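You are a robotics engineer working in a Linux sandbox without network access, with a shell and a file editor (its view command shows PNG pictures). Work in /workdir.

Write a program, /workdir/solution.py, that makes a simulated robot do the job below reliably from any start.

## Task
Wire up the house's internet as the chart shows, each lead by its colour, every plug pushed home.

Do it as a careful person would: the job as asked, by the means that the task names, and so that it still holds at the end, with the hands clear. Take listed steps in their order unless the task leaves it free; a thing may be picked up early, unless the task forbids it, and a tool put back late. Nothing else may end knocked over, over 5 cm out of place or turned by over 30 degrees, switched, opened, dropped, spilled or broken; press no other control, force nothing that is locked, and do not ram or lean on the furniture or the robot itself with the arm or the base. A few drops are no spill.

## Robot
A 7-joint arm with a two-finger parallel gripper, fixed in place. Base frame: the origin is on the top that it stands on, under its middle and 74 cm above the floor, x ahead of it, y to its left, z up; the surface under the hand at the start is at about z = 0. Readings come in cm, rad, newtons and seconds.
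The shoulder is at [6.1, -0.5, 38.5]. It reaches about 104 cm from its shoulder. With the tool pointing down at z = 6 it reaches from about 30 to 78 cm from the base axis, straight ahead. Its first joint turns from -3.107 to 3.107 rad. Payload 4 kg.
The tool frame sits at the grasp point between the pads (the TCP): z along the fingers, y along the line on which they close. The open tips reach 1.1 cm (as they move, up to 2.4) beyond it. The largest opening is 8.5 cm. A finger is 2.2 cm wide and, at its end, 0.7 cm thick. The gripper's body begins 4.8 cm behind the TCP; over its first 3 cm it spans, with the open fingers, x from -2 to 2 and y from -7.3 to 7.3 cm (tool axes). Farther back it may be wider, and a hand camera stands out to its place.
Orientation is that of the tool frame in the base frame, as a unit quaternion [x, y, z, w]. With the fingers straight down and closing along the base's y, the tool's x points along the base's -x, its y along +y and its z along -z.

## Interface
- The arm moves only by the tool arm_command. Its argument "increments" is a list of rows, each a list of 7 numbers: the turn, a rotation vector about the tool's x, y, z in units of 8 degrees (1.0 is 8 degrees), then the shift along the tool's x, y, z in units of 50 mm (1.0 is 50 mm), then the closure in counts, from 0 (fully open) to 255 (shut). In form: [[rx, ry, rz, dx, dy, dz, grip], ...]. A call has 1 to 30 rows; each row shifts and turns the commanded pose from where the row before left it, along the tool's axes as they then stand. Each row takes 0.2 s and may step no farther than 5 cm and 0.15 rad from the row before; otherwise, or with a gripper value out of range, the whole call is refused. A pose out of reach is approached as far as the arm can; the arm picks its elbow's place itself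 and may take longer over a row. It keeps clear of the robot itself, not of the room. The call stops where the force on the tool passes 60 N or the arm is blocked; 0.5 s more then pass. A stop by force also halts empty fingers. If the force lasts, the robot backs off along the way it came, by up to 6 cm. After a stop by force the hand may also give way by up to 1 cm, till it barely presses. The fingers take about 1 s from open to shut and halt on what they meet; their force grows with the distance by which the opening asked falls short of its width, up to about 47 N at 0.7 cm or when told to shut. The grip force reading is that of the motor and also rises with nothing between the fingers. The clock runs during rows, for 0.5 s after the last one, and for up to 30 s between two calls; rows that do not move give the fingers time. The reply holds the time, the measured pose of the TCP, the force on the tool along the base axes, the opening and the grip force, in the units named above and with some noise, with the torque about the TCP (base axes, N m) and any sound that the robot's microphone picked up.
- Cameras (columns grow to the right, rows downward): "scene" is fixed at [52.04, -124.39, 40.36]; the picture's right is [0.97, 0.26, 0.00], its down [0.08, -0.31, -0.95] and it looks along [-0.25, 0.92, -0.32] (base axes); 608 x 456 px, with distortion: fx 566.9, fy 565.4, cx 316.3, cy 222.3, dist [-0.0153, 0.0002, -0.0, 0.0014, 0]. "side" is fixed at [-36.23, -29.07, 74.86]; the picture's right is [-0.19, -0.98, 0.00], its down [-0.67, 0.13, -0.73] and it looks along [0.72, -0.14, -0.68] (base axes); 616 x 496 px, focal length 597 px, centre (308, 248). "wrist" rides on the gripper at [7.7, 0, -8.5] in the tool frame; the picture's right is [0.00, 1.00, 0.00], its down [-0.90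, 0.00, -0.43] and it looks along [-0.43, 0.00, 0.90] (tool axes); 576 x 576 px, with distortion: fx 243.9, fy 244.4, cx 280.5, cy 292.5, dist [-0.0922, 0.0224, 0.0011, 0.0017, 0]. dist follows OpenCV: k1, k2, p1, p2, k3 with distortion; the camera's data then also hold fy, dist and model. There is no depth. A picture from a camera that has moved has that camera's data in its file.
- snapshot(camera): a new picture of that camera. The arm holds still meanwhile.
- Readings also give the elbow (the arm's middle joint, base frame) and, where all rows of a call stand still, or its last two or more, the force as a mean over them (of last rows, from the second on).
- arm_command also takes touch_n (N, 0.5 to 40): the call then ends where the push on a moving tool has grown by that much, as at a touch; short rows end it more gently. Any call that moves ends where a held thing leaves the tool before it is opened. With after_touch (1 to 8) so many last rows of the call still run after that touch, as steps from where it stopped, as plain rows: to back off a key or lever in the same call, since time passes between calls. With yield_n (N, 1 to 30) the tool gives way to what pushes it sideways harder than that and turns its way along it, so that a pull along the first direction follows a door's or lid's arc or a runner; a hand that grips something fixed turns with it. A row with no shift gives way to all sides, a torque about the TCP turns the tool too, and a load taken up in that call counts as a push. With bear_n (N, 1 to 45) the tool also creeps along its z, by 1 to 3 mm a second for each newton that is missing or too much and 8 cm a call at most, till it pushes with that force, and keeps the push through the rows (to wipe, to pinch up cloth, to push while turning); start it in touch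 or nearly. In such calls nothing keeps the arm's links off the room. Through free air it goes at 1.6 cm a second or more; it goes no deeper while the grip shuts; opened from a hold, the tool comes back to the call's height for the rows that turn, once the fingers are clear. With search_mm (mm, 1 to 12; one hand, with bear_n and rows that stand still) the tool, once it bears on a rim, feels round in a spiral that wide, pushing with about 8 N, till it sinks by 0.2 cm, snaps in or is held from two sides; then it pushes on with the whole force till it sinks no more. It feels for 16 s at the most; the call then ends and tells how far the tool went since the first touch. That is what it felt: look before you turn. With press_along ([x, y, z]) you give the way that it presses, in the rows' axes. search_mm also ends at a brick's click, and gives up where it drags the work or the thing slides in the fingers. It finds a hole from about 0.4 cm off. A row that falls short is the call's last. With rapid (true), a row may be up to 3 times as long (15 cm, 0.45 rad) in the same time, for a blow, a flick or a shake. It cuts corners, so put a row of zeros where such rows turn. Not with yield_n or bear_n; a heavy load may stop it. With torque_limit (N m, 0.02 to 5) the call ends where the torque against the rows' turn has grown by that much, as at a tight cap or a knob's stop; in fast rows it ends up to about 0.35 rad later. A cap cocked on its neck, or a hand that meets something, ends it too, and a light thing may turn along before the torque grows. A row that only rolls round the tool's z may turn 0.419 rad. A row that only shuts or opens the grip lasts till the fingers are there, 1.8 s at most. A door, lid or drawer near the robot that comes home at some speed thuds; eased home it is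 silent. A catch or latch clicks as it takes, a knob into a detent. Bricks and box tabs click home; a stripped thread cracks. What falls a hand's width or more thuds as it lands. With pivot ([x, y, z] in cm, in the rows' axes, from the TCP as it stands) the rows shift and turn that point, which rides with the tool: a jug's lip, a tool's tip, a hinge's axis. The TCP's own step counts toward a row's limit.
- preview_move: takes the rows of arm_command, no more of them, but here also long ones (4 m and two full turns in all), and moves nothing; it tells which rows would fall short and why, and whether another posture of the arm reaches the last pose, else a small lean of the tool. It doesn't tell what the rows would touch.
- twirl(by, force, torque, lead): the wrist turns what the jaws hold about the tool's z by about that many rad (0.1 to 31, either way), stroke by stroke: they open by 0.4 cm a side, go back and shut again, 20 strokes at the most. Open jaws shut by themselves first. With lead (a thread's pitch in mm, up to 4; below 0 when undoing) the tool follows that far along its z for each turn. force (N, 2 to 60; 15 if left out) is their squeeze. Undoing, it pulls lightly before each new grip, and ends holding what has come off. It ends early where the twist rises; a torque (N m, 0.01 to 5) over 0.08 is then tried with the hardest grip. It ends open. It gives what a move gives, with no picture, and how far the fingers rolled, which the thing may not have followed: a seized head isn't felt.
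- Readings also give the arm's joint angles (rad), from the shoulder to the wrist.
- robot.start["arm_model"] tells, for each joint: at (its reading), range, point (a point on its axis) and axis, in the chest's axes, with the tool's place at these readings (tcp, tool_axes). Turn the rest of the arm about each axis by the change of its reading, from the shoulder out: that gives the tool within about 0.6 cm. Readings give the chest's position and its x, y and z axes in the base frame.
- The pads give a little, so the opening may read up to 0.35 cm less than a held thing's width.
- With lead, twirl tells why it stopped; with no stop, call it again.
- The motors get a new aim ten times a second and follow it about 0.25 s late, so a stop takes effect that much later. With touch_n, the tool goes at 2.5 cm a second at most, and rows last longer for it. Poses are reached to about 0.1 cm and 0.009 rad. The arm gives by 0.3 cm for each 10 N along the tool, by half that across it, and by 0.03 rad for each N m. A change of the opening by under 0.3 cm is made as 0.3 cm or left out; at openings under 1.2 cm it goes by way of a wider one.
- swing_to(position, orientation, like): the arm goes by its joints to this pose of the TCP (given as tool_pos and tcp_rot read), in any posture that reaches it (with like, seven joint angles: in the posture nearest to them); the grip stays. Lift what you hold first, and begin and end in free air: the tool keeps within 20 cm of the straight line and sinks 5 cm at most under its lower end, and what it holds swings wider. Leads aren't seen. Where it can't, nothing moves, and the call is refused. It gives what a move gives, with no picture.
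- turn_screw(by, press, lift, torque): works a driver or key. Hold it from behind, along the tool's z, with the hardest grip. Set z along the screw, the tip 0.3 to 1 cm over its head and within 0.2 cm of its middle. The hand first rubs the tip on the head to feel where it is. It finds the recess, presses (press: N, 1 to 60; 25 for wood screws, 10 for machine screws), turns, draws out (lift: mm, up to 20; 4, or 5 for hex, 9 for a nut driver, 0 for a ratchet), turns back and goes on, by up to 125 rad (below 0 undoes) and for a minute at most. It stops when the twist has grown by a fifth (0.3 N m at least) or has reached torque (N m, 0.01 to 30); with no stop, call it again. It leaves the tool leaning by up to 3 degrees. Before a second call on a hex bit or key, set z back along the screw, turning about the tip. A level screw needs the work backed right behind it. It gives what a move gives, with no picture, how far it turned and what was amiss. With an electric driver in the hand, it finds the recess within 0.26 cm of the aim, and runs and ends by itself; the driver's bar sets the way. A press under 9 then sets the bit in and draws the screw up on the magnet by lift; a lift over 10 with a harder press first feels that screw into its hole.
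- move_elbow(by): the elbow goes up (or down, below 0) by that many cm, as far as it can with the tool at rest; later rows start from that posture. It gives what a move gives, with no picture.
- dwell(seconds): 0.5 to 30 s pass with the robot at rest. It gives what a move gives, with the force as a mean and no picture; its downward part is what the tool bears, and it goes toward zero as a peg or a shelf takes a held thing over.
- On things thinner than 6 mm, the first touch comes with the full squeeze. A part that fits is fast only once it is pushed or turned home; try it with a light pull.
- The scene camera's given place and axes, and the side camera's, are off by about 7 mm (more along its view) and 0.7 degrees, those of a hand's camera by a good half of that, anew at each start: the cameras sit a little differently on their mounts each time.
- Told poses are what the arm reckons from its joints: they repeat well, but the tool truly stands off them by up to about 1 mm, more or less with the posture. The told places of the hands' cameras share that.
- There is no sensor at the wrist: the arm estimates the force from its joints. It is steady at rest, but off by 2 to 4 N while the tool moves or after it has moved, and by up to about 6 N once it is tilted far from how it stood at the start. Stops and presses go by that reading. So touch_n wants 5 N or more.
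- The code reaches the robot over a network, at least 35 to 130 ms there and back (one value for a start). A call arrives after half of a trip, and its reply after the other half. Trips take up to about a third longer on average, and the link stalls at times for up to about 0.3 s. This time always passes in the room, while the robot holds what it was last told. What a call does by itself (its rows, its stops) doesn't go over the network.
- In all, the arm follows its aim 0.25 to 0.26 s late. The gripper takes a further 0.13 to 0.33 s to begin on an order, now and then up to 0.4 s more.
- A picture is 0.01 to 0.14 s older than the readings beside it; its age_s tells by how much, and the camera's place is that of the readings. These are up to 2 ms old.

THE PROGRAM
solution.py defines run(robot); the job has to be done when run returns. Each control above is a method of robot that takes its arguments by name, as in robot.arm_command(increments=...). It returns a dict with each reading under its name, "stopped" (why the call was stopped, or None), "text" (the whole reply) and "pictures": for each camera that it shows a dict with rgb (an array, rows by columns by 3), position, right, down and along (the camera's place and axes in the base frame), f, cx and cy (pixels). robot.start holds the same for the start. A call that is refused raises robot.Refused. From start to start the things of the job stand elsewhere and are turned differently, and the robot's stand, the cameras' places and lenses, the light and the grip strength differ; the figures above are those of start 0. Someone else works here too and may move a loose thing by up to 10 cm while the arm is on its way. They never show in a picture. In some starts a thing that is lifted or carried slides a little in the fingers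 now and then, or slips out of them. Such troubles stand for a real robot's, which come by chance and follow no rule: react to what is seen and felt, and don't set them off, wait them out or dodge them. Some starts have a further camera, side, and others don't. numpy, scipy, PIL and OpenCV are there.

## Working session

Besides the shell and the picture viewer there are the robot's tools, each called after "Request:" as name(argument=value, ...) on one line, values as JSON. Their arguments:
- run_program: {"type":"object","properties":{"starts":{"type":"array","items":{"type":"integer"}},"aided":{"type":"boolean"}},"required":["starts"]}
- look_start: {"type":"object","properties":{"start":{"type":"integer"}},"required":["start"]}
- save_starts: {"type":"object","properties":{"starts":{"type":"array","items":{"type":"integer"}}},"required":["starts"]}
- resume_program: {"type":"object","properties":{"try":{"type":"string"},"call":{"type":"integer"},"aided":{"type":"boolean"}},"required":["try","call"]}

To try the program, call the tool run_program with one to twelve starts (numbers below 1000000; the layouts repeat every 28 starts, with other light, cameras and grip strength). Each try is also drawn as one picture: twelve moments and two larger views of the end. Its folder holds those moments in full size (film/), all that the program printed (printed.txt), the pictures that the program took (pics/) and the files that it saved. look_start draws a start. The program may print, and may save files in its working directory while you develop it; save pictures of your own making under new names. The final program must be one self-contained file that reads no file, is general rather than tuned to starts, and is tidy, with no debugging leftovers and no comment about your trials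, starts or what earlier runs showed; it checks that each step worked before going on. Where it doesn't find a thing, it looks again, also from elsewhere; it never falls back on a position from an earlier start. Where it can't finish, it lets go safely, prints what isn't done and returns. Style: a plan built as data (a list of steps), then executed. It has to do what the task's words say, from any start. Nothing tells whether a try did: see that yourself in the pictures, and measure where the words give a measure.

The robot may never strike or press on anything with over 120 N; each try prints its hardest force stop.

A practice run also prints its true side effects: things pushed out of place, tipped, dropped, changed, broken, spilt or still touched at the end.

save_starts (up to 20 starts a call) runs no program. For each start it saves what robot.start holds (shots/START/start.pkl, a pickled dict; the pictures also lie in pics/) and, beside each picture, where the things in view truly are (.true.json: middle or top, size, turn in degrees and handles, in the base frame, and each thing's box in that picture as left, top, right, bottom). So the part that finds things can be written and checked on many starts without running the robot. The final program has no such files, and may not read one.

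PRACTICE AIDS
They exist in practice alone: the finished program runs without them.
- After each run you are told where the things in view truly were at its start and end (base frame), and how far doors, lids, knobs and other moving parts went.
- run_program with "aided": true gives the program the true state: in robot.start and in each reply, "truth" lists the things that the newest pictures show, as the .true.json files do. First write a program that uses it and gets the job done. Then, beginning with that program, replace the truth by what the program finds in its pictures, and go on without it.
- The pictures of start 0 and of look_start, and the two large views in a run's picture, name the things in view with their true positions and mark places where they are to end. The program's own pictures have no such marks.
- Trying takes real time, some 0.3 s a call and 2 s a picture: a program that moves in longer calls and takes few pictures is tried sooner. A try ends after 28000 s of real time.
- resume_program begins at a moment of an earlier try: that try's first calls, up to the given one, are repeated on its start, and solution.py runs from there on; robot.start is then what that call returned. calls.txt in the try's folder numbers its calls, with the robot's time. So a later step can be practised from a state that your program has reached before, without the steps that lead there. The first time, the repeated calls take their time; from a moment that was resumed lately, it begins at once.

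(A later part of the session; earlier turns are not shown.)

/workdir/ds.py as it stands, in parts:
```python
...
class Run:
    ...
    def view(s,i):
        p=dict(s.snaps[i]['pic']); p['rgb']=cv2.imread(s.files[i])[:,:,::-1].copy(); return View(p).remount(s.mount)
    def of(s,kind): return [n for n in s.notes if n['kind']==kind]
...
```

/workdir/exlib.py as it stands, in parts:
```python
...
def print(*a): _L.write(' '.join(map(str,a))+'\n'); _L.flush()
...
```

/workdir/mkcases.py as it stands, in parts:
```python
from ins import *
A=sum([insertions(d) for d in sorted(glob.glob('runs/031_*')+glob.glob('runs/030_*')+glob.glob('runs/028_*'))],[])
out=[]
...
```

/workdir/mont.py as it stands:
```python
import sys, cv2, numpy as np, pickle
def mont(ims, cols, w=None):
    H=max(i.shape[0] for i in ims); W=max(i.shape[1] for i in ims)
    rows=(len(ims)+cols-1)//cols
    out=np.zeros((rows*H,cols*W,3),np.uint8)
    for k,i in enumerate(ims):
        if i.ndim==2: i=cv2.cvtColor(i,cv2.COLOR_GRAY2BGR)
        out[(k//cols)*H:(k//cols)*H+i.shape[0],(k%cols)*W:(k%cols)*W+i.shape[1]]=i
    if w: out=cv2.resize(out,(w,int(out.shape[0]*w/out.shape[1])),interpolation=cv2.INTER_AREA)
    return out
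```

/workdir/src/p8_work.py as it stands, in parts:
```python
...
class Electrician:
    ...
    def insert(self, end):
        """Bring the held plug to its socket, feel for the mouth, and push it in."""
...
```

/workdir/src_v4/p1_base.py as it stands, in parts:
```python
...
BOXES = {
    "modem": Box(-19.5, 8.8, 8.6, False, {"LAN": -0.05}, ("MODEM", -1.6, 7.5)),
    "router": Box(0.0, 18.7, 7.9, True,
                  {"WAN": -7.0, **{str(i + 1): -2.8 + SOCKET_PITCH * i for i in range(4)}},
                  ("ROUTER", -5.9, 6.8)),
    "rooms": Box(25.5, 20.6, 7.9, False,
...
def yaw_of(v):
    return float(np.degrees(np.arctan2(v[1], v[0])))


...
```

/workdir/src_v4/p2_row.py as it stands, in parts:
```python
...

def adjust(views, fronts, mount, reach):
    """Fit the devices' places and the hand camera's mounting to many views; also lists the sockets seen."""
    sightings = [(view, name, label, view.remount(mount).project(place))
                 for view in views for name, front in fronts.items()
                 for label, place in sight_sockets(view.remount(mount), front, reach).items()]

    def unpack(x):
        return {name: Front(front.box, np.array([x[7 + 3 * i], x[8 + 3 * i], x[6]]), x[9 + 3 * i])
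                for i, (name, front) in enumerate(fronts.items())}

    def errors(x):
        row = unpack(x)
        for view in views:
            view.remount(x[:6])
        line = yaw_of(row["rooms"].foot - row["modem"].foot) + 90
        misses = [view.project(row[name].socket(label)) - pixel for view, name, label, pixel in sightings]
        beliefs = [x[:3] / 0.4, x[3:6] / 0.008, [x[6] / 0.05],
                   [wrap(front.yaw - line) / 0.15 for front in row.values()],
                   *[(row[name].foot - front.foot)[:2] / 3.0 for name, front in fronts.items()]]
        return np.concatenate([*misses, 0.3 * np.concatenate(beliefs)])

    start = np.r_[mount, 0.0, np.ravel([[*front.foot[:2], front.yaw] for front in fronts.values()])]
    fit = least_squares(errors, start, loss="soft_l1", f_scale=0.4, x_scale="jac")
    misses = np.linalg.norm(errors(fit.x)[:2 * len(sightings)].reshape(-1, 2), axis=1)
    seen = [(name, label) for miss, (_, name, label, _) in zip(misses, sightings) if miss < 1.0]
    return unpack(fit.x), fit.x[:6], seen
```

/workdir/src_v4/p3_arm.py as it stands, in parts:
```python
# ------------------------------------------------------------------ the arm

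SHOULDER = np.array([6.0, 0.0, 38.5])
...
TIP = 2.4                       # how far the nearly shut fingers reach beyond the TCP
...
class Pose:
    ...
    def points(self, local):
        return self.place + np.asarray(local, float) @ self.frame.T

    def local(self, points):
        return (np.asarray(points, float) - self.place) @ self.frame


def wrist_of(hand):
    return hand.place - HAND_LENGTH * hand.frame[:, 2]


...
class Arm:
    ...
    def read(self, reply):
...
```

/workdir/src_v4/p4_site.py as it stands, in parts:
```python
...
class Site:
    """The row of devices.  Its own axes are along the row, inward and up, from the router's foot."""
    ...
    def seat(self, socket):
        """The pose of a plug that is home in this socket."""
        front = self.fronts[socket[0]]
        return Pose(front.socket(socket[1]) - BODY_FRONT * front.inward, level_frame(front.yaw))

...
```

```bash
cd /workdir && grep -l search_mm *.py *.tmpl src*/*.py 2>/dev/null; grep -l search_mm runs/*/calls.txt 2>/dev/null | head; ls runs | tail -20; python - <<'E'
import pickle
C=pickle.load(open('cases.pkl','rb'))
for c in C:
    if c['part']=='boot' or c['res']=='FAIL': print(c['d'],c['call'],c['colour'],c['sock'][1],c['part'],c['grip'],c['res'],round(c['roll']), round(c['fronts']['rooms'][0][2],2))
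E
```

```text
src_v1/p7_job.py
src_v2/p7_job.py
030_start574
030_start576
030_start579
030_start587
031_start563
031_start591
031_start605
031_start606
031_start607
031_start610
031_start612
031_start613
031_start614
031_start619
031_start620
031_start621
032_start26
033_start53
034_start607
035_start613
028_start26 211 grey 106 boot 20 FAIL 1 0.01
028_start26 303 grey 106 boot 22 ok 2 0.01
028_start26 434 red 3 boot 20 ok -2 0.01
028_start30 83 blue 102 boot 18 ok -4 -0.03
028_start30 201 grey 106 boot 23 ok -1 -0.03
028_start30 435 green 104 boot 18 ok 0 -0.03
028_start34 208 grey 106 boot 18 ok 1 -0.07
028_start34 411 blue 1 boot 19 ok -2 -0.07
028_start35 268 grey 106 boot 18 ok 2 -0.04
028_start41 314 blue 1 boot 19 ok -5 0.02
028_start43 491 green 104 boot 19 ok 2 -0.05
028_start48 174 grey 106 boot 16 ok 0 -0.01
028_start48 313 blue 1 boot 16 ok -2 -0.01
028_start48 358 red 3 boot 16 ok -4 -0.01
028_start49 166 grey 106 boot 16 ok 0 -0.01
028_start49 296 red 3 boot 16 ok -4 -0.01
028_start49 389 green 104 boot 16 ok -3 -0.01
028_start51 317 grey 106 boot 18 ok 1 -0.01
028_start53 86 blue 102 boot 20 FAIL -3 -0.03
028_start53 287 grey 106 boot 23 ok 0 -0.03
028_start53 587 green 104 boot 18 ok 0 -0.03
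030_start560 241 grey 106 boot 18 ok 1 0.05
030_start560 523 green 104 boot 23 ok 1 0.05
030_start561 212 grey 106 boot 20 ok 2 -0.05
030_start563 283 grey 106 boot 23 FAIL 3 -0.05
030_start563 373 grey 106 boot 24 secure -1 -0.05
030_start563 470 blue 1 boot 16 ok 1 -0.05
030_start563 667 green 104 boot 20 ok -2 -0.05
030_start564 249 grey 106 boot 16 ok 2 -0.05
030_start565 288 grey 106 boot 20 FAIL 2 -0.04
030_start565 386 grey 106 boot 22 ok 1 -0.04
030_start565 517 red 3 boot 20 ok -1 -0.04
030_start568 241 grey 106 boot 18 ok -1 -0.02
030_start568 372 red 3 boot 18 ok -2 -0.02
030_start569 385 blue 1 boot 19 ok -2 -0.04
030_start570 252 grey 106 boot 20 ok 2 -0.07
030_start570 427 blue 1 boot 17 ok 0 -0.07
030_start570 472 red 3 boot 20 ok -1 -0.07
030_start570 622 green 104 boot 16 ok 0 -0.07
030_start574 240 grey 106 boot 18 ok 1 -0.02
030_start574 669 yellow LAN boot 17 FAIL 19 -0.02
030_start576 214 grey 106 boot 20 ok 0 -0.04
030_start576 513 green 104 boot 18 ok 1 -0.04
030_start579 275 grey 106 boot 20 ok 0 -0.09
030_start579 470 red 101 boot 20 FAIL 1 -0.09
030_start579 633 green 104 boot 18 ok -2 -0.09
030_start587 160 blue 102 boot 25 ok -1 -0.0
030_start587 241 grey 106 boot 20 ok -1 -0.0
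030_start587 431 red 3 boot 18 ok -2 -0.0
030_start587 579 green 104 boot 18 ok 0 -0.0
031_start563 265 grey 106 boot 23 ok 2 -0.07
031_start563 450 red 3 boot 22 ok 1 -0.07
031_start563 540 green 104 boot 20 ok -1 -0.07
031_start591 252 grey 106 boot 23 FAIL 1 -0.02
031_start591 336 grey 106 boot 24 ok -1 -0.02
031_start591 469 red 3 boot 23 FAIL -2 -0.02
031_start591 686 green 104 boot 20 ok -2 -0.02
031_start605 254 grey 106 boot 20 ok 0 -0.04
031_start606 247 grey 106 boot 20 ok 2 0.01
031_start606 410 red 3 boot 26 ok -3 0.01
031_start606 500 green 104 boot 18 ok 1 0.01
031_start607 245 grey 106 boot 20 FAIL 0 0.13
031_start607 341 grey 106 boot 22 FAIL 13 0.13
031_start607 469 grey 106 boot 28 FAIL 24 0.13
031_start607 1149 green 104 boot 26 ok -2 0.13
031_start607 1457 grey 106 boot 28 FAIL 28 0.13
031_start607 1587 grey 106 boot 29 FAIL -10 0.13
031_start607 1712 grey 106 boot 30 FAIL -46 0.13
031_start607 1807 grey 106 boot 31 FAIL -45 0.13
031_start607 2000 grey 106 boot 28 FAIL -36 0.13
031_start607 2095 grey 106 boot 20 FAIL -34 0.13
031_start607 2225 grey 106 boot 29 FAIL -30 0.13
031_start607 2320 grey 106 boot 30 FAIL -35 0.13
031_start607 2416 grey 106 boot 22 FAIL -40 0.13
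031_start610 220 grey 106 boot 20 ok 2 -0.02
031_start610 543 green 2 boot 20 ok -4 -0.02
031_start612 224 grey 106 boot 18 ok 1 -0.0
031_start612 307 blue 1 boot 19 FAIL -5 -0.0
031_start612 399 blue 1 boot 26 ok 1 -0.0
031_start613 95 blue 102 boot 20 FAIL -2 -0.01
031_start613 310 grey 106 boot 23 probe -1 -0.01
031_start613 529 grey 106 boot 23 ok 1 -0.01
031_start613 622 red 3 boot 26 ok 1 -0.01
031_start613 809 green 104 boot 18 ok 4 -0.01
031_start614 194 grey 106 boot 20 ok 1 -0.03
031_start614 330 red 3 boot 18 ok 0 -0.03
031_start619 284 grey 106 boot 23 ok 3 -0.05
031_start619 508 red 3 boot 20 FAIL -2 -0.05
031_start619 689 green 104 boot 20 ok -1 -0.05
031_start620 95 yellow WAN body 3 FAIL 4 -0.04
031_start620 356 grey 106 boot 26 ok 3 -0.04
031_start621 250 grey 106 boot 20 ok 0 -0.06
031_start621 381 red 3 boot 20 ok 1 -0.06
```

```bash
cd /workdir && grep -n -B22 -A12 search_mm src_v2/p7_job.py; cat runs/03[2345]_*/printed.txt
```

```text
312-        except Trouble:
313-            self.lower(arm.pose.shifted((0.5 - arm.pose.points(hand_outline(2.4))[:, 2].min()) * UP))
314-
315-    # -- pushing a plug home
316-
317-    def push(self, touch, inward):
318-        """Push straight on, step by step; whether the plug snapped home."""
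319-        arm = self.arm
320-        while True:
321-            arm.steer(arm.aim.shifted(0.6 * inward), step=0.2)
322-            depth, force = (arm.pose.place - touch.place) @ inward, -arm.force @ inward
323-            trace("push", (arm.pose.place - touch.place) @ self.site.pose.frame, arm.force @ self.site.pose.frame, arm.width)  # DEV
324-            if "snap" in arm.text:
325-                return True
326-            if arm.stopped or force > PUSH_LIMIT or depth > 2.0 or (force > 18 and depth < 0.55):
327-                log("  push ended", depth, force)  # DEV
328-                return False
329-
330-    def feel_in(self, touch, inward):
331-        """Feel round for the socket's mouth; whether the plug snapped home."""
332-        arm = self.arm
333-        arm.steer(arm.pose.shifted(-0.5 * inward), step=0.5)
334:        arm.read(self.robot.arm_command(increments=[[0, 0, 0, 0, 0, 0, SHUT]] * 3, bear_n=20, search_mm=4,
335-                                        press_along=(inward @ arm.pose.frame).tolist()))
336-        arm.aim = arm.pose
337-        depth = (arm.pose.place - touch.place) @ inward
338-        log("  felt", (arm.pose.place - touch.place) @ self.site.pose.frame)  # DEV
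339-        return "snap" in arm.text or (0.45 < depth < 2.0 and self.push(touch, inward))
340-
341-    def aim_at(self, colour, seat, grip):
342-        """The hand's pose that has the held plug home, allowing for how the picture shows it held."""
343-        plug = self.arm.pose @ self.held
344-        pivot = np.array([max(plug.local(self.arm.pose.points([0, 0, TIP]))[0], -1.9), 0, 0.1])
345-        found = fit_held(self.sight(), colour, plug, pivot)
346-        dev_held(self, colour, plug, found)  # DEV
028_start26 ('rooms', '106') 20 FAIL
 -0.20/1,0,2 0.05/3,2,0 0.11/4,1,-2 0.12/7,1,-0
 r-3: 0.14/9,1,1 r-6: 0.10/7,3,0 r-9: 0.10/7,1,0 r-3: 0.32/7,-0,1 r3: 0.49/4,1,1 r6:x r9:x r0: 0.49/5,3,3
028_start53 ('rooms', '102') 20 FAIL
 -0.18/0,0,-1 0.04/3,-0,0 0.18/6,1,1
 r-3: 0.12/6,2,1 r-6: 0.09/6,3,2 r-9: 0.08/6,2,0 r-3: 0.12/7,1,-0 r3: 0.17/6,3,-0 r6: 0.41/4,2,-2 r9: 0.46/2,2,-1 r0: 0.47/2,3,-1
031_start607 ('rooms', '106') 20 FAIL
 -0.16/0,-0,0 0.10/3,1,-1 0.10/7,-0,-0
 r-3: 0.11/5,2,2 r-6: 0.11/6,1,2 r-9: 0.08/6,2,2 r-3: 0.11/6,1,0 r3:x r6:x r9:x r0: 0.08/6,-1,-1
031_start613 ('rooms', '102') 20 FAIL
 -0.27/1,-1,1 0.16/2,-2,1 0.24/5,-2,0 0.24/8,-2,0
 r-3: 0.21/8,0,2 r-6: 0.18/8,-1,1 r-9: 0.18/9,-1,0 r-3: 0.21/8,-2,0 r3: 0.36/7,-2,0 r6: 0.55/4,-1,1 r9: 0.54/4,-1,2 r0: 0.56/4,1,2
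```

```bash
cd /workdir && cat > /tmp/e1.py <<'E'
import sys; sys.path.insert(0,'.')
from ds import *
C=pickle.load(open('cases.pkl','rb')); R={}
for c in C:
    if c['part']!='boot' or '607' in c['d'] and c['call']>400: continue
    r=R.setdefault(c['d'],None) or Run('runs/'+c['d']); R[c['d']]=r
    s=r.snaps[c['snap']]
    hand=Pose(np.array(s['tool'][0],float),Rotation.from_quat(s['tool'][1]).as_matrix())
    held=Pose(np.array(c['held'][0]),np.array(c['held'][1])); p=hand@held
    ts=[t for t in (s['truth'] or []) if t['name']==c['colour']+' plug']
    if not ts: print(c['d'],'none'); continue
    t=min(ts,key=lambda t:np.linalg.norm(t['centre']-p.place))
    d=p.local(t['centre'])-[0.06,0,0]; dy=(t['yaw']+90-yaw_of(p.frame[:,0])+90)%180-90
    tips=held.local([0,0,TIP-0.5])
    print(c['d'][4:],c['grip'],c['res'],'d',np.round(d,2),'yaw %+.1f'%dy,'tilt',t['tilt'],'w',s['width'],'off %.2f'%held.points([-2.0,0,0])[1],'m %.1f'%(73-np.linalg.norm(wrist_of(hand)-SHOULDER)))
print(t)
E
python /tmp/e1.py | sort -k3,3 -k2,2n | cut -c1-110
```

```text
start574 17 FAIL d [-0.04  0.    0.08] yaw -2.2 tilt 90 w 0.88 off -0.07 m 45.3
start612 19 FAIL d [ 0.04 -0.09  0.09] yaw -2.2 tilt 94 w 0.87 off 0.12 m 28.1
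start26 20 FAIL d [-0.03 -0.03  0.04] yaw -0.9 tilt 91 w 0.88 off 0.03 m 2.0
start53 20 FAIL d [-0.04  0.07  0.16] yaw +0.7 tilt 92 w 0.87 off 0.03 m 10.7
start565 20 FAIL d [ 0.03 -0.03 -0.  ] yaw +0.3 tilt 90 w 0.88 off -0.02 m 2.1
start579 20 FAIL d [ 0.09 -0.05  0.1 ] yaw -1.2 tilt 90 w 0.89 off 0.10 m 17.6
start607 20 FAIL d [-0.1   0.09  0.03] yaw +1.1 tilt 90 w 0.94 off -0.05 m 1.5
start613 20 FAIL d [-0.12 -0.05  0.09] yaw +1.0 tilt 89 w 0.88 off 0.06 m 10.8
start619 20 FAIL d [0.03 0.17 0.05] yaw +5.3 tilt 88 w 0.92 off -0.06 m 25.6
start607 22 FAIL d [-0.09  0.03 -0.04] yaw +1.1 tilt 90 w 0.94 off -0.04 m 3.7
start563 23 FAIL d [-0.04 -0.12  0.06] yaw +0.2 tilt 90 w 0.91 off 0.05 m 0.3
start591 23 FAIL d [ 0.29 -0.05  0.13] yaw -1.0 tilt 92 w 0.85 off 0.03 m 0.3
start591 23 FAIL d [-0.    0.14  0.22] yaw +2.9 tilt 97 w 0.89 off 0.01 m 29.6
start48 16 ok d [ 0.01 -0.04  0.05] yaw +0.9 tilt 90 w 0.9 off 0.03 m -0.0
start48 16 ok d [ 0.06 -0.04  0.01] yaw +1.1 tilt 90 w 0.9 off 0.06 m 35.3
start48 16 ok d [0.   0.11 0.08] yaw +0.8 tilt 90 w 0.9 off -0.02 m 29.0
start49 16 ok d [-0.03  0.01  0.04] yaw +1.0 tilt 90 w 0.93 off 0.05 m 6.3
start49 16 ok d [-0.07  0.02  0.05] yaw -0.8 tilt 90 w 0.87 off -0.02 m -0.1
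start49 16 ok d [0.11 0.16 0.03] yaw +2.2 tilt 90 w 0.84 off -0.05 m 28.8
start563 16 ok d [-0.01 -0.05 -0.03] yaw +0.3 tilt 90 w 0.91 off -0.00 m 24.6
start564 16 ok d [-0.02  0.04 -0.01] yaw -1.1 tilt 90 w 0.92 off -0.06 m -0.1
start570 16 ok d [-0.05 -0.06  0.07] yaw -1.0 tilt 90 w 0.88 off -0.03 m 0.4
start570 17 ok d [-0.12 -0.15 -0.04] yaw -2.3 tilt 94 w 0.92 off 0.04 m 25.1
start30 18 ok d [ 0.03 -0.08  0.05] yaw -1.0 tilt 89 w 0.89 off 0.02 m 0.7
start30 18 ok d [-0.01 -0.07  0.03] yaw +0.7 tilt 90 w 0.89 off 0.02 m 7.3
start34 18 ok d [0.05 0.   0.05] yaw -1.0 tilt 90 w 0.84 off -0.04 m 2.9
start35 18 ok d [-0.1  -0.09 -0.02] yaw -0.1 tilt 91 w 0.92 off 0.02 m 3.9
start51 18 ok d [0.29 0.04 0.1 ] yaw -1.0 tilt 92 w 0.79 off -0.05 m 3.0
start53 18 ok d [ 0.07 -0.07  0.18] yaw -0.8 tilt 91 w 0.84 off 0.05 m 0.8
start560 18 ok d [-0.07 -0.07  0.1 ] yaw -0.8 tilt 90 w 0.92 off -0.00 m 4.0
start568 18 ok d [-0.09  0.06 -0.02] yaw -0.0 tilt 90 w 0.92 off -0.05 m 3.0
start568 18 ok d [-0.18  0.05 -0.03] yaw +1.2 tilt 90 w 0.88 off 0.01 m 32.2
start574 18 ok d [0.01 0.01 0.06] yaw -1.1 tilt 90 w 0.88 off -0.05 m 3.2
start576 18 ok d [-0.02  0.09  0.04] yaw -0.8 tilt 90 w 0.88 off -0.03 m 4.5
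start579 18 ok d [0.17 0.06 0.01] yaw +0.3 tilt 92 w 0.84 off -0.06 m 4.5
start587 18 ok d [-0.06  0.16 -0.01] yaw +0.9 tilt 90 w 0.86 off -0.11 m 25.7
start587 18 ok d [-0.09 -0.02  0.08] yaw -0.1 tilt 90 w 0.86 off 0.03 m 3.4
start606 18 ok d [-0.07  0.03 -0.01] yaw -1.0 tilt 90 w 0.88 off 0.00 m 3.5
start612 18 ok d [-0.03 -0.02  0.01] yaw -0.1 tilt 90 w 0.87 off 0.01 m 4.0
start613 18 ok d [ 0.01 -0.06  0.04] yaw -0.8 tilt 90 w 0.88 off -0.08 m 0.7
start614 18 ok d [-0.19  0.04  0.09] yaw -0.6 tilt 90 w 0.92 off -0.05 m 28.5
start34 19 ok d [-0.01 -0.03  0.07] yaw -0.2 tilt 90 w 0.88 off -0.03 m 26.2
start41 19 ok d [-0.04 -0.07  0.01] yaw -1.0 tilt 92 w 0.94 off -0.05 m 34.1
start43 19 ok d [0.05 0.05 0.04] yaw -0.0 tilt 90 w 0.88 off 0.02 m 0.7
start569 19 ok d [-0.07 -0.09 -0.07] yaw -3.1 tilt 92 w 0.94 off -0.01 m 34.0
start26 20 ok d [-0.14  0.01  0.05] yaw +1.8 tilt 90 w 0.92 off 0.08 m 31.7
start561 20 ok d [-0.13 -0.04 -0.05] yaw +0.8 tilt 90 w 0.93 off 0.03 m 2.5
start563 20 ok d [ 0.11 -0.02  0.03] yaw +1.1 tilt 90 w 0.88 off -0.01 m 3.3
start563 20 ok d [ 0.11 -0.07  0.03] yaw +0.3 tilt 90 w 0.88 off 0.01 m 2.8
start565 20 ok d [-0.02 -0.03 -0.  ] yaw +1.0 tilt 91 w 0.88 off 0.04 m 31.7
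start570 20 ok d [ 0.03 -0.1   0.09] yaw -1.0 tilt 91 w 0.92 off -0.01 m 1.6
start570 20 ok d [ 0.06 -0.14 -0.05] yaw +1.9 tilt 90 w 0.88 off 0.07 m 30.8
start576 20 ok d [-0.01  0.09 -0.06] yaw +1.1 tilt 90 w 0.92 off 0.02 m 1.3
start579 20 ok d [0.01 0.06 0.05] yaw +1.3 tilt 90 w 0.89 off 0.02 m 1.2
start587 20 ok d [-0.05 -0.01  0.01] yaw +0.1 tilt 90 w 0.86 off -0.03 m 0.4
start591 20 ok d [-0.08  0.06  0.02] yaw +0.3 tilt 90 w 0.89 off -0.04 m 3.1
start605 20 ok d [-0.05  0.04  0.06] yaw +0.3 tilt 90 w 0.93 off -0.02 m 2.2
start606 20 ok d [-0.11  0.04  0.05] yaw -0.3 tilt 90 w 0.91 off -0.01 m 0.5
start610 20 ok d [ 0.06  0.11 -0.07] yaw -0.3 tilt 90 w 0.89 off -0.06 m 2.3
start610 20 ok d [-0.08  0.04 -0.02] yaw +2.3 tilt 93 w 0.93 off 0.01 m 34.9
start614 20 ok d [0.1  0.04 0.  ] yaw -1.0 tilt 90 w 0.88 off -0.07 m 2.3
start619 20 ok d [-0.07 -0.06  0.1 ] yaw +0.1 tilt 90 w 0.92 off 0.04 m 3.1
start621 20 ok d [ 0.   -0.01  0.08] yaw +0.9 tilt 90 w 0.9 off 0.05 m 2.0
start621 20 ok d [-0.02  0.09  0.05] yaw +0.1 tilt 90 w 0.94 off -0.05 m 31.7
start26 22 ok d [-0.08 -0.01  0.01] yaw -1.4 tilt 90 w 0.92 off -0.00 m 4.2
start563 22 ok d [ 0.05 -0.07 -0.06] yaw +1.3 tilt 93 w 0.88 off -0.02 m 27.9
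start565 22 ok d [ 0.05 -0.02  0.11] yaw -0.8 tilt 91 w 0.84 off -0.00 m 4.6
start30 23 ok d [-0.03  0.   -0.01] yaw +0.0 tilt 90 w 0.89 off -0.03 m 1.6
start53 23 ok d [-0.04  0.06  0.02] yaw -0.2 tilt 90 w 0.87 off -0.02 m 1.4
start560 23 ok d [-0.07  0.08  0.05] yaw -2.0 tilt 90 w 0.92 off -0.06 m 18.0
start563 23 ok d [ 0.   -0.06 -0.04] yaw -0.7 tilt 90 w 0.91 off 0.01 m 0.2
start613 23 ok d [-0.18 -0.08  0.18] yaw -1.5 tilt 90 w 0.92 off -0.00 m 1.3
start619 23 ok d [ 0.02 -0.01  0.09] yaw +0.0 tilt 90 w 0.92 off 0.02 m 0.6
start591 24 ok d [ 0.02 -0.02  0.07] yaw +0.1 tilt 90 w 0.89 off -0.03 m 1.5
start587 25 ok d [-0.06  0.11  0.04] yaw -0.2 tilt 90 w 0.86 off -0.07 m 19.0
start606 26 ok d [0.22 0.07 0.09] yaw -0.4 tilt 91 w 0.8 off -0.06 m 21.5
start612 26 ok d [-0.08 -0.01  0.01] yaw +3.0 tilt 90 w 0.87 off 0.09 m 35.9
start613 26 ok d [-0.09  0.02 -0.04] yaw +0.0 tilt 90 w 0.88 off -0.05 m 19.6
start620 26 ok d [-0.03 -0.05  0.03] yaw -1.0 tilt 90 w 0.89 off -0.00 m 0.2
{'name': 'red plug', 'centre': [37.1, -37.5, 7.0], 'size': [1.6, 1.4, 5.1], 'yaw': -45.0, 'tilt': 90, 'foot_to
start613 23 probe d [ 0.05 -0.2  -0.02] yaw -2.7 tilt 90 w 0.84 off 0.01 m 1.3
start563 24 secure d [ 0.04 -0.03  0.02] yaw +1.2 tilt 90 w 0.88 off 0.05 m 1.5
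```

```bash
cd /workdir && cat > /tmp/e2.py <<'E'
import sys; sys.path.insert(0,'.')
from ds import *
C=pickle.load(open('cases.pkl','rb')); R={}
c=[c for c in C if c['grip']==20 and c['res']=='FAIL'][0]
r=Run('runs/'+c['d']); s=r.snaps[c['snap']]
print([t for t in s['truth'] if t['name']==c['colour']+' plug'])
E
python /tmp/e2.py; cat ds.py
```

```text
[{'name': 'grey plug', 'centre': [35.6, -40.8, 0.7], 'size': [1.6, 1.4, 5.1], 'yaw': 7.0, 'tilt': 90, 'foot_top_z': [0.0, 1.4]}, {'name': 'grey plug', 'centre': [58.4, -58.6, 7.0], 'size': [1.6, 1.4, 5.1], 'yaw': -46.0, 'tilt': 91, 'foot_top_z': [6.3, 7.8]}]
import pickle,glob,os,sys,json,time
from mont import mont
exec(''.join(open(f).read() for f in sorted(glob.glob('src/p[0-9]*.py'))))
class Run:
    def __init__(s,d):
        s.d=d=sorted(glob.glob('runs/'+d))[-1] if not d.startswith('runs') else d
        s.rec=pickle.load(open(d+'/rec.pkl','rb')); s.notes=s.rec['notes']; s.snaps=s.rec['snaps']
        s.files=[f for f in sorted(glob.glob(d+'/pics/*.png'),key=lambda f:int(os.path.basename(f).split('_')[0])) if not os.path.basename(f).startswith('000')]
        st=[n for n in s.notes if n['kind']=='site']
        s.mount=np.zeros(6)
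        if st:
            s.mount=st[0]['mount']; s.site=Site({k:Front(BOXES[k],*v) for k,v in st[0]['fronts'].items()})
    def view(s,i):
        p=dict(s.snaps[i]['pic']); p['rgb']=cv2.imread(s.files[i])[:,:,::-1].copy(); return View(p).remount(s.mount)
    def of(s,kind): return [n for n in s.notes if n['kind']==kind]
def crop(v,c,r=45,z=2,img=None):
    x,y=np.round(v.project(c)).astype(int); im=v.rgb[:,:,::-1] if img is None else img
    im=cv2.copyMakeBorder(np.ascontiguousarray(im),300,300,300,300,0)
    return cv2.resize(im[y+300-r:y+300+r,x+300-r:x+300+r],None,fx=z,fy=z,interpolation=cv2.INTER_CUBIC)
def label(im,t): cv2.putText(im,str(t),(3,14),0,.5,(255,0,255),1); return im
def _sight(r,i):
    s=r.snaps[i]; hand=Pose(np.array(s['tool'][0],float),Rotation.from_quat(s['tool'][1]).as_matrix())
    return Sight(r.view(i),hand,s['width'],r.site)
Run.sight=_sight
PAL={'yellow':(0,220,240),'green':(0,200,0),'red':(0,0,255),'blue':(255,80,0),'grey':(200,200,200)}
def painted(s):
    im=sum(s.colour[c][...,None]*np.array(PAL[c]) for c in COLOURS)+s.fingers[...,None]*np.array([60,0,60])+s.devices[...,None]*np.array([0,40,40])
    return np.clip(im,0,255).astype(np.uint8)
def outline(im,v,plug,col=(255,0,255),z=1,o=(0,0)):
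    for sh in (BODY_SHAPE,BOOT_SHAPE,NOSE_SHAPE):
        p=((v.project(plug.points(sh))-o+.5)*z-.5); cv2.polylines(im,[cv2.convexHull((p*16).astype(np.int32))],True,col,1,cv2.LINE_AA,4)
    return im
def cropfit(v,plug,r=42,z=2,img=None):
    o=np.round(v.project(plug.place))-r
    return outline(crop(v,plug.place,r,z,img),v,plug,z=z,o=o)
def ypr(p): return np.round(Rotation.from_matrix(p.frame).as_euler('ZYX',degrees=True),1)
def log(*a): print(*[np.round(x,2) if isinstance(x,(np.ndarray,float)) else x for x in a])
def note(*a,**k): pass
def trace(*a,**k): pass
```

```bash
cd /workdir && cat > /tmp/e1.py <<'E'
import sys; sys.path.insert(0,'.')
from ds import *
C=pickle.load(open('cases.pkl','rb')); R={}; G={}
for c in C:
    if '607' in c['d'] and c['call']>400: continue
    r=R.setdefault(c['d'],None) or Run('runs/'+c['d']); R[c['d']]=r
    s=r.snaps[c['snap']]
    hand=Pose(np.array(s['tool'][0],float),Rotation.from_quat(s['tool'][1]).as_matrix())
    held=Pose(np.array(c['held'][0]),np.array(c['held'][1])); p=hand@held
    ts=[t for t in (s['truth'] or []) if t['name']==c['colour']+' plug']
    if not ts: continue
    t=min(ts,key=lambda t:np.linalg.norm(t['centre']-p.place))
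    ext=np.ptp(t['foot_top_z'])
    G.setdefault((c['grip'],c['res']),[]).append('%.1f/%d'%(ext,t['tilt']-90))
for k in sorted(G): print(k,' '.join(G[k]))
E
python /tmp/e1.py
```

```text
(0, 'probe') 1.6/1 2.6/14 1.5/0
(1, 'probe') 1.5/0 1.8/5
(3, 'FAIL') 1.6/1
(3, 'probe') 2.0/3 1.9/2 1.7/1 1.6/-1 1.8/3
(5, 'probe') 1.6/0
(9, 'probe') 1.7/2
(10, 'probe') 2.0/7
(16, 'ok') 1.5/0 1.4/0 1.4/0 1.4/0 1.4/0 1.4/0 1.4/0 1.4/0 1.4/0
(17, 'FAIL') 1.8/0
(17, 'ok') 1.7/4
(18, 'ok') 1.4/0 1.4/-1 1.4/0 1.5/1 1.5/2 1.5/1 1.5/0 1.4/0 1.4/0 1.4/0 1.4/0 1.6/2 1.4/0 1.4/0 1.4/0 1.4/0 1.4/0 1.4/0
(19, 'FAIL') 1.8/4
(19, 'ok') 1.4/0 1.6/2 1.4/0 1.7/2
(20, 'FAIL') 1.5/1 1.7/2 1.4/0 1.5/0 1.5/0 1.5/-1 1.6/-2
(20, 'ok') 1.4/0 1.4/0 1.4/0 1.5/1 1.5/1 1.4/0 1.5/0 1.5/0 1.4/0 1.4/0 1.4/0 1.4/0 1.4/0 1.4/0 1.6/3 1.5/0 1.5/0 1.4/0 1.4/0
(22, 'FAIL') 1.7/0
(22, 'ok') 1.4/0 1.5/1 1.6/3
(23, 'FAIL') 1.5/0 1.6/2 2.0/7
(23, 'ok') 1.4/0 1.4/0 1.4/0 1.5/0 1.4/0 1.4/0
(23, 'probe') 1.6/0
(24, 'ok') 1.4/0
(24, 'secure') 1.4/0
(25, 'ok') 1.4/0
(26, 'ok') 1.4/1 1.4/0 1.4/0 1.4/0
```

```bash
cd /workdir && cat > /tmp/e1.py <<'E'
import sys; sys.path.insert(0,'.')
from ds import *
C=pickle.load(open('cases.pkl','rb')); R={}; X=[]
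for c in C:
    if c['part']!='boot' or '607' in c['d'] and c['call']>400: continue
    r=R.setdefault(c['d'],None) or Run('runs/'+c['d']); R[c['d']]=r
    s=r.snaps[c['snap']]
    hand=Pose(np.array(s['tool'][0],float),Rotation.from_quat(s['tool'][1]).as_matrix())
    held=Pose(np.array(c['held'][0]),np.array(c['held'][1])); p=hand@held
    ts=[t for t in (s['truth'] or []) if t['name']==c['colour']+' plug']
    t=min(ts,key=lambda t:np.linalg.norm(t['centre']-p.place))
    d=p.local(t['centre'])-[0.06,0,0]; dy=(t['yaw']+90-yaw_of(p.frame[:,0])+90)%180-90
    ax=held.frame[:,0]
    X.append((held.points([-1.8,0,0])[1],np.degrees(ax[1]),d[1],dy,d[1]+2.5*np.radians(dy),d[2],t['tilt']-90,c['res']!='ok',c['grip'],d[0],s['width']))
X=np.array(X); np.set_printoptions(precision=3,suppress=True)
for k,n in ((2,'dy'),(3,'yaw'),(4,'nose')):
    A=np.c_[X[:,:2],np.ones(len(X))]; w=np.linalg.lstsq(A,X[:,k],rcond=None)[0]; print(n,w,'sd',X[:,k].std(),'->',(X[:,k]-A@w).std())
res=X[:,4]+1.0*X[:,0]
print('nose lat fail',np.round(X[X[:,7]==1,4],2),'\nafter',np.round(res[X[:,7]==1],2),'\nok sd',X[X[:,7]==0,4].std(),res[X[:,7]==0].std(), 'max ok',np.sort(np.abs(X[X[:,7]==0,4]))[-8:])
print('z',X[:,5].mean(),X[:,5].std(),'fail',X[X[:,7]==1,5],X[X[:,7]==1,6])
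print('dx vs w',np.polyfit(X[:,10],X[:,9],1),np.polyfit(X[:,10],X[:,5],1),np.corrcoef(X[:,10],X[:,5])[0,1])
E
python /tmp/e1.py
```

```text
dy [-0.836  0.032 -0.005] sd 0.07362254793234438 -> 0.06309331718205118
yaw [4.085 0.083 0.035] sd 1.330370731613223 -> 1.317353871761183
nose [-0.658  0.036 -0.003] sd 0.11163515684087975 -> 0.10749184115844919
nose lat fail [-0.07  0.1  -0.11  0.02 -0.02 -0.09 -0.11 -0.09  0.26  0.14  0.08 -0.19
 -0.01 -0.32  0.4 ] 
after [-0.04  0.13 -0.06  0.07 -0.03 -0.17 -0.01 -0.07  0.27  0.09  0.04 -0.07
  0.05 -0.31  0.35] 
ok sd 0.0919569451649018 0.0941159178329379 max ok [0.14  0.141 0.143 0.144 0.205 0.232 0.251 0.253]
z 0.036761864422174884 0.05795048384376086 fail [ 0.037  0.157  0.063  0.015 -0.     0.083  0.099  0.135  0.223  0.031
 -0.036  0.087  0.094 -0.02   0.051] [ 1.  2.  0.  0.  0.  0.  0.  2.  7.  0.  0.  4. -1.  0. -2.]
dx vs w [-1.757  1.552] [-0.409  0.401] -0.21798737925921624
```

```bash
cd /workdir && cat > /tmp/e3.py <<'E'
import sys; sys.path.insert(0,'.')
import re
src=''.join(open(f).read() for f in sorted(__import__('glob').glob('src/p[0-9]*.py')))
from ds import *
a=src[src.index('def adjust'):src.index('# ------------------------------------------------------------------ the arm')].replace('x[6] / 0.05','x[6] / ZP')
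exec(a)
out={}
for d in sorted(glob.glob('runs/031_*')+glob.glob('runs/030_*')):
    r=Run(d); n=r.of('site')[0]['snap']
    views=[r.view(i) for i in range(1,n)]
    # seated plugs' true centres at the end
    T={}
    for s in r.snaps[-12:]:
        for t in s['truth'] or []:
            if 'plug' in t['name'] and abs(t['centre'][2]-3.45)<0.15: T[(t['name'],round(t['centre'][0]/2),round(t['centre'][1]/2))]=np.array(t['centre'])
    line=d[5:]
    for ZP in (0.05,0.01,0.003):
        fr,m=r.site.fronts,r.mount
        for reach in (0.4,0.25): fr,m,seen=adjust(views,fr,m,reach)
        site=Site(fr); seats=[site.seat((k,l)) for k,b in BOXES.items() for l in b.sockets]
        e=[min((s.local(c) for s in seats),key=np.linalg.norm) for c in T.values()]; e=np.array([x for x in e if np.linalg.norm(x)<0.6])
        out.setdefault(ZP,[]).append(np.r_[e.mean(0)[:2],fr['rooms'].foot[2]])
        line+='  z%+.2f x%+.2f y%+.2f'%(fr['rooms'].foot[2],*e.mean(0)[:2])
    print(line)
for k,v in out.items(): print(k,np.mean(v,0).round(3),np.std(v,0).round(3))
E
python /tmp/e3.py
```

```text
030_start560  z+0.05 x+0.06 y-0.07  z+0.01 x+0.06 y-0.06  z+0.00 x+0.06 y-0.06
030_start561  z-0.05 x+0.01 y-0.01  z-0.01 x+0.02 y-0.01  z-0.00 x+0.02 y-0.01
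030_start563  z-0.05 x+0.06 y-0.02  z-0.01 x+0.06 y-0.03  z-0.00 x+0.06 y-0.03
030_start564  z-0.05 x+0.06 y+0.03  z-0.01 x+0.07 y+0.03  z-0.00 x+0.07 y+0.03
030_start565  z-0.04 x+0.06 y-0.02  z-0.01 x+0.06 y-0.02  z-0.00 x+0.06 y-0.02
030_start568  z-0.02 x-0.01 y-0.00  z-0.00 x-0.01 y-0.00  z-0.00 x-0.01 y-0.00
030_start569  z-0.04 x+0.06 y-0.06  z-0.01 x+0.07 y-0.06  z-0.00 x+0.07 y-0.06
030_start570  z-0.07 x+0.05 y-0.08  z-0.01 x+0.05 y-0.08  z-0.00 x+0.05 y-0.08
030_start574  z-0.02 x+0.06 y-0.09  z-0.00 x+0.06 y-0.09  z-0.00 x+0.06 y-0.10
030_start576  z-0.04 x+0.09 y+0.05  z-0.01 x+0.09 y+0.05  z-0.00 x+0.09 y+0.05
030_start579  z-0.09 x+0.02 y+0.10  z-0.01 x+0.03 y+0.10  z-0.00 x+0.03 y+0.10
030_start587  z-0.00 x+0.04 y+0.06  z-0.00 x+0.04 y+0.06  z-0.00 x+0.04 y+0.06
031_start563  z-0.07 x+0.07 y-0.04  z-0.01 x+0.08 y-0.05  z-0.00 x+0.08 y-0.05
031_start591  z-0.02 x+0.04 y+0.00  z-0.00 x+0.04 y-0.00  z-0.00 x+0.05 y-0.00
031_start605  z-0.04 x+0.03 y-0.04  z-0.01 x+0.03 y-0.04  z-0.00 x+0.03 y-0.04
031_start606  z+0.01 x+0.05 y+0.01  z+0.00 x+0.05 y+0.01  z+0.00 x+0.05 y+0.01
031_start607  z+0.13 x+0.10 y-0.09  z+0.03 x+0.09 y-0.09  z+0.00 x+0.09 y-0.09
031_start610  z-0.02 x-0.02 y+0.03  z-0.00 x-0.02 y+0.03  z-0.00 x-0.02 y+0.03
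031_start612  z-0.00 x+0.09 y+0.02  z-0.00 x+0.09 y+0.02  z-0.00 x+0.09 y+0.02
031_start613  z-0.01 x-0.03 y-0.09  z-0.00 x-0.03 y-0.09  z-0.00 x-0.03 y-0.09
031_start614  z-0.03 x+0.05 y-0.03  z-0.01 x+0.05 y-0.03  z-0.00 x+0.05 y-0.03
031_start619  z-0.05 x+0.08 y-0.08  z-0.01 x+0.08 y-0.08  z-0.00 x+0.08 y-0.08
031_start620  z-0.04 x+0.08 y+0.03  z-0.01 x+0.08 y+0.03  z-0.00 x+0.08 y+0.03
031_start621  z-0.06 x+0.08 y+0.00  z-0.02 x+0.08 y-0.00  z-0.00 x+0.09 y-0.00
0.05 [ 0.05  -0.016 -0.026] [0.034 0.051 0.042]
0.01 [ 0.051 -0.016 -0.005] [0.034 0.051 0.009]
0.003 [ 0.052 -0.017 -0.   ] [0.034 0.051 0.001]
```

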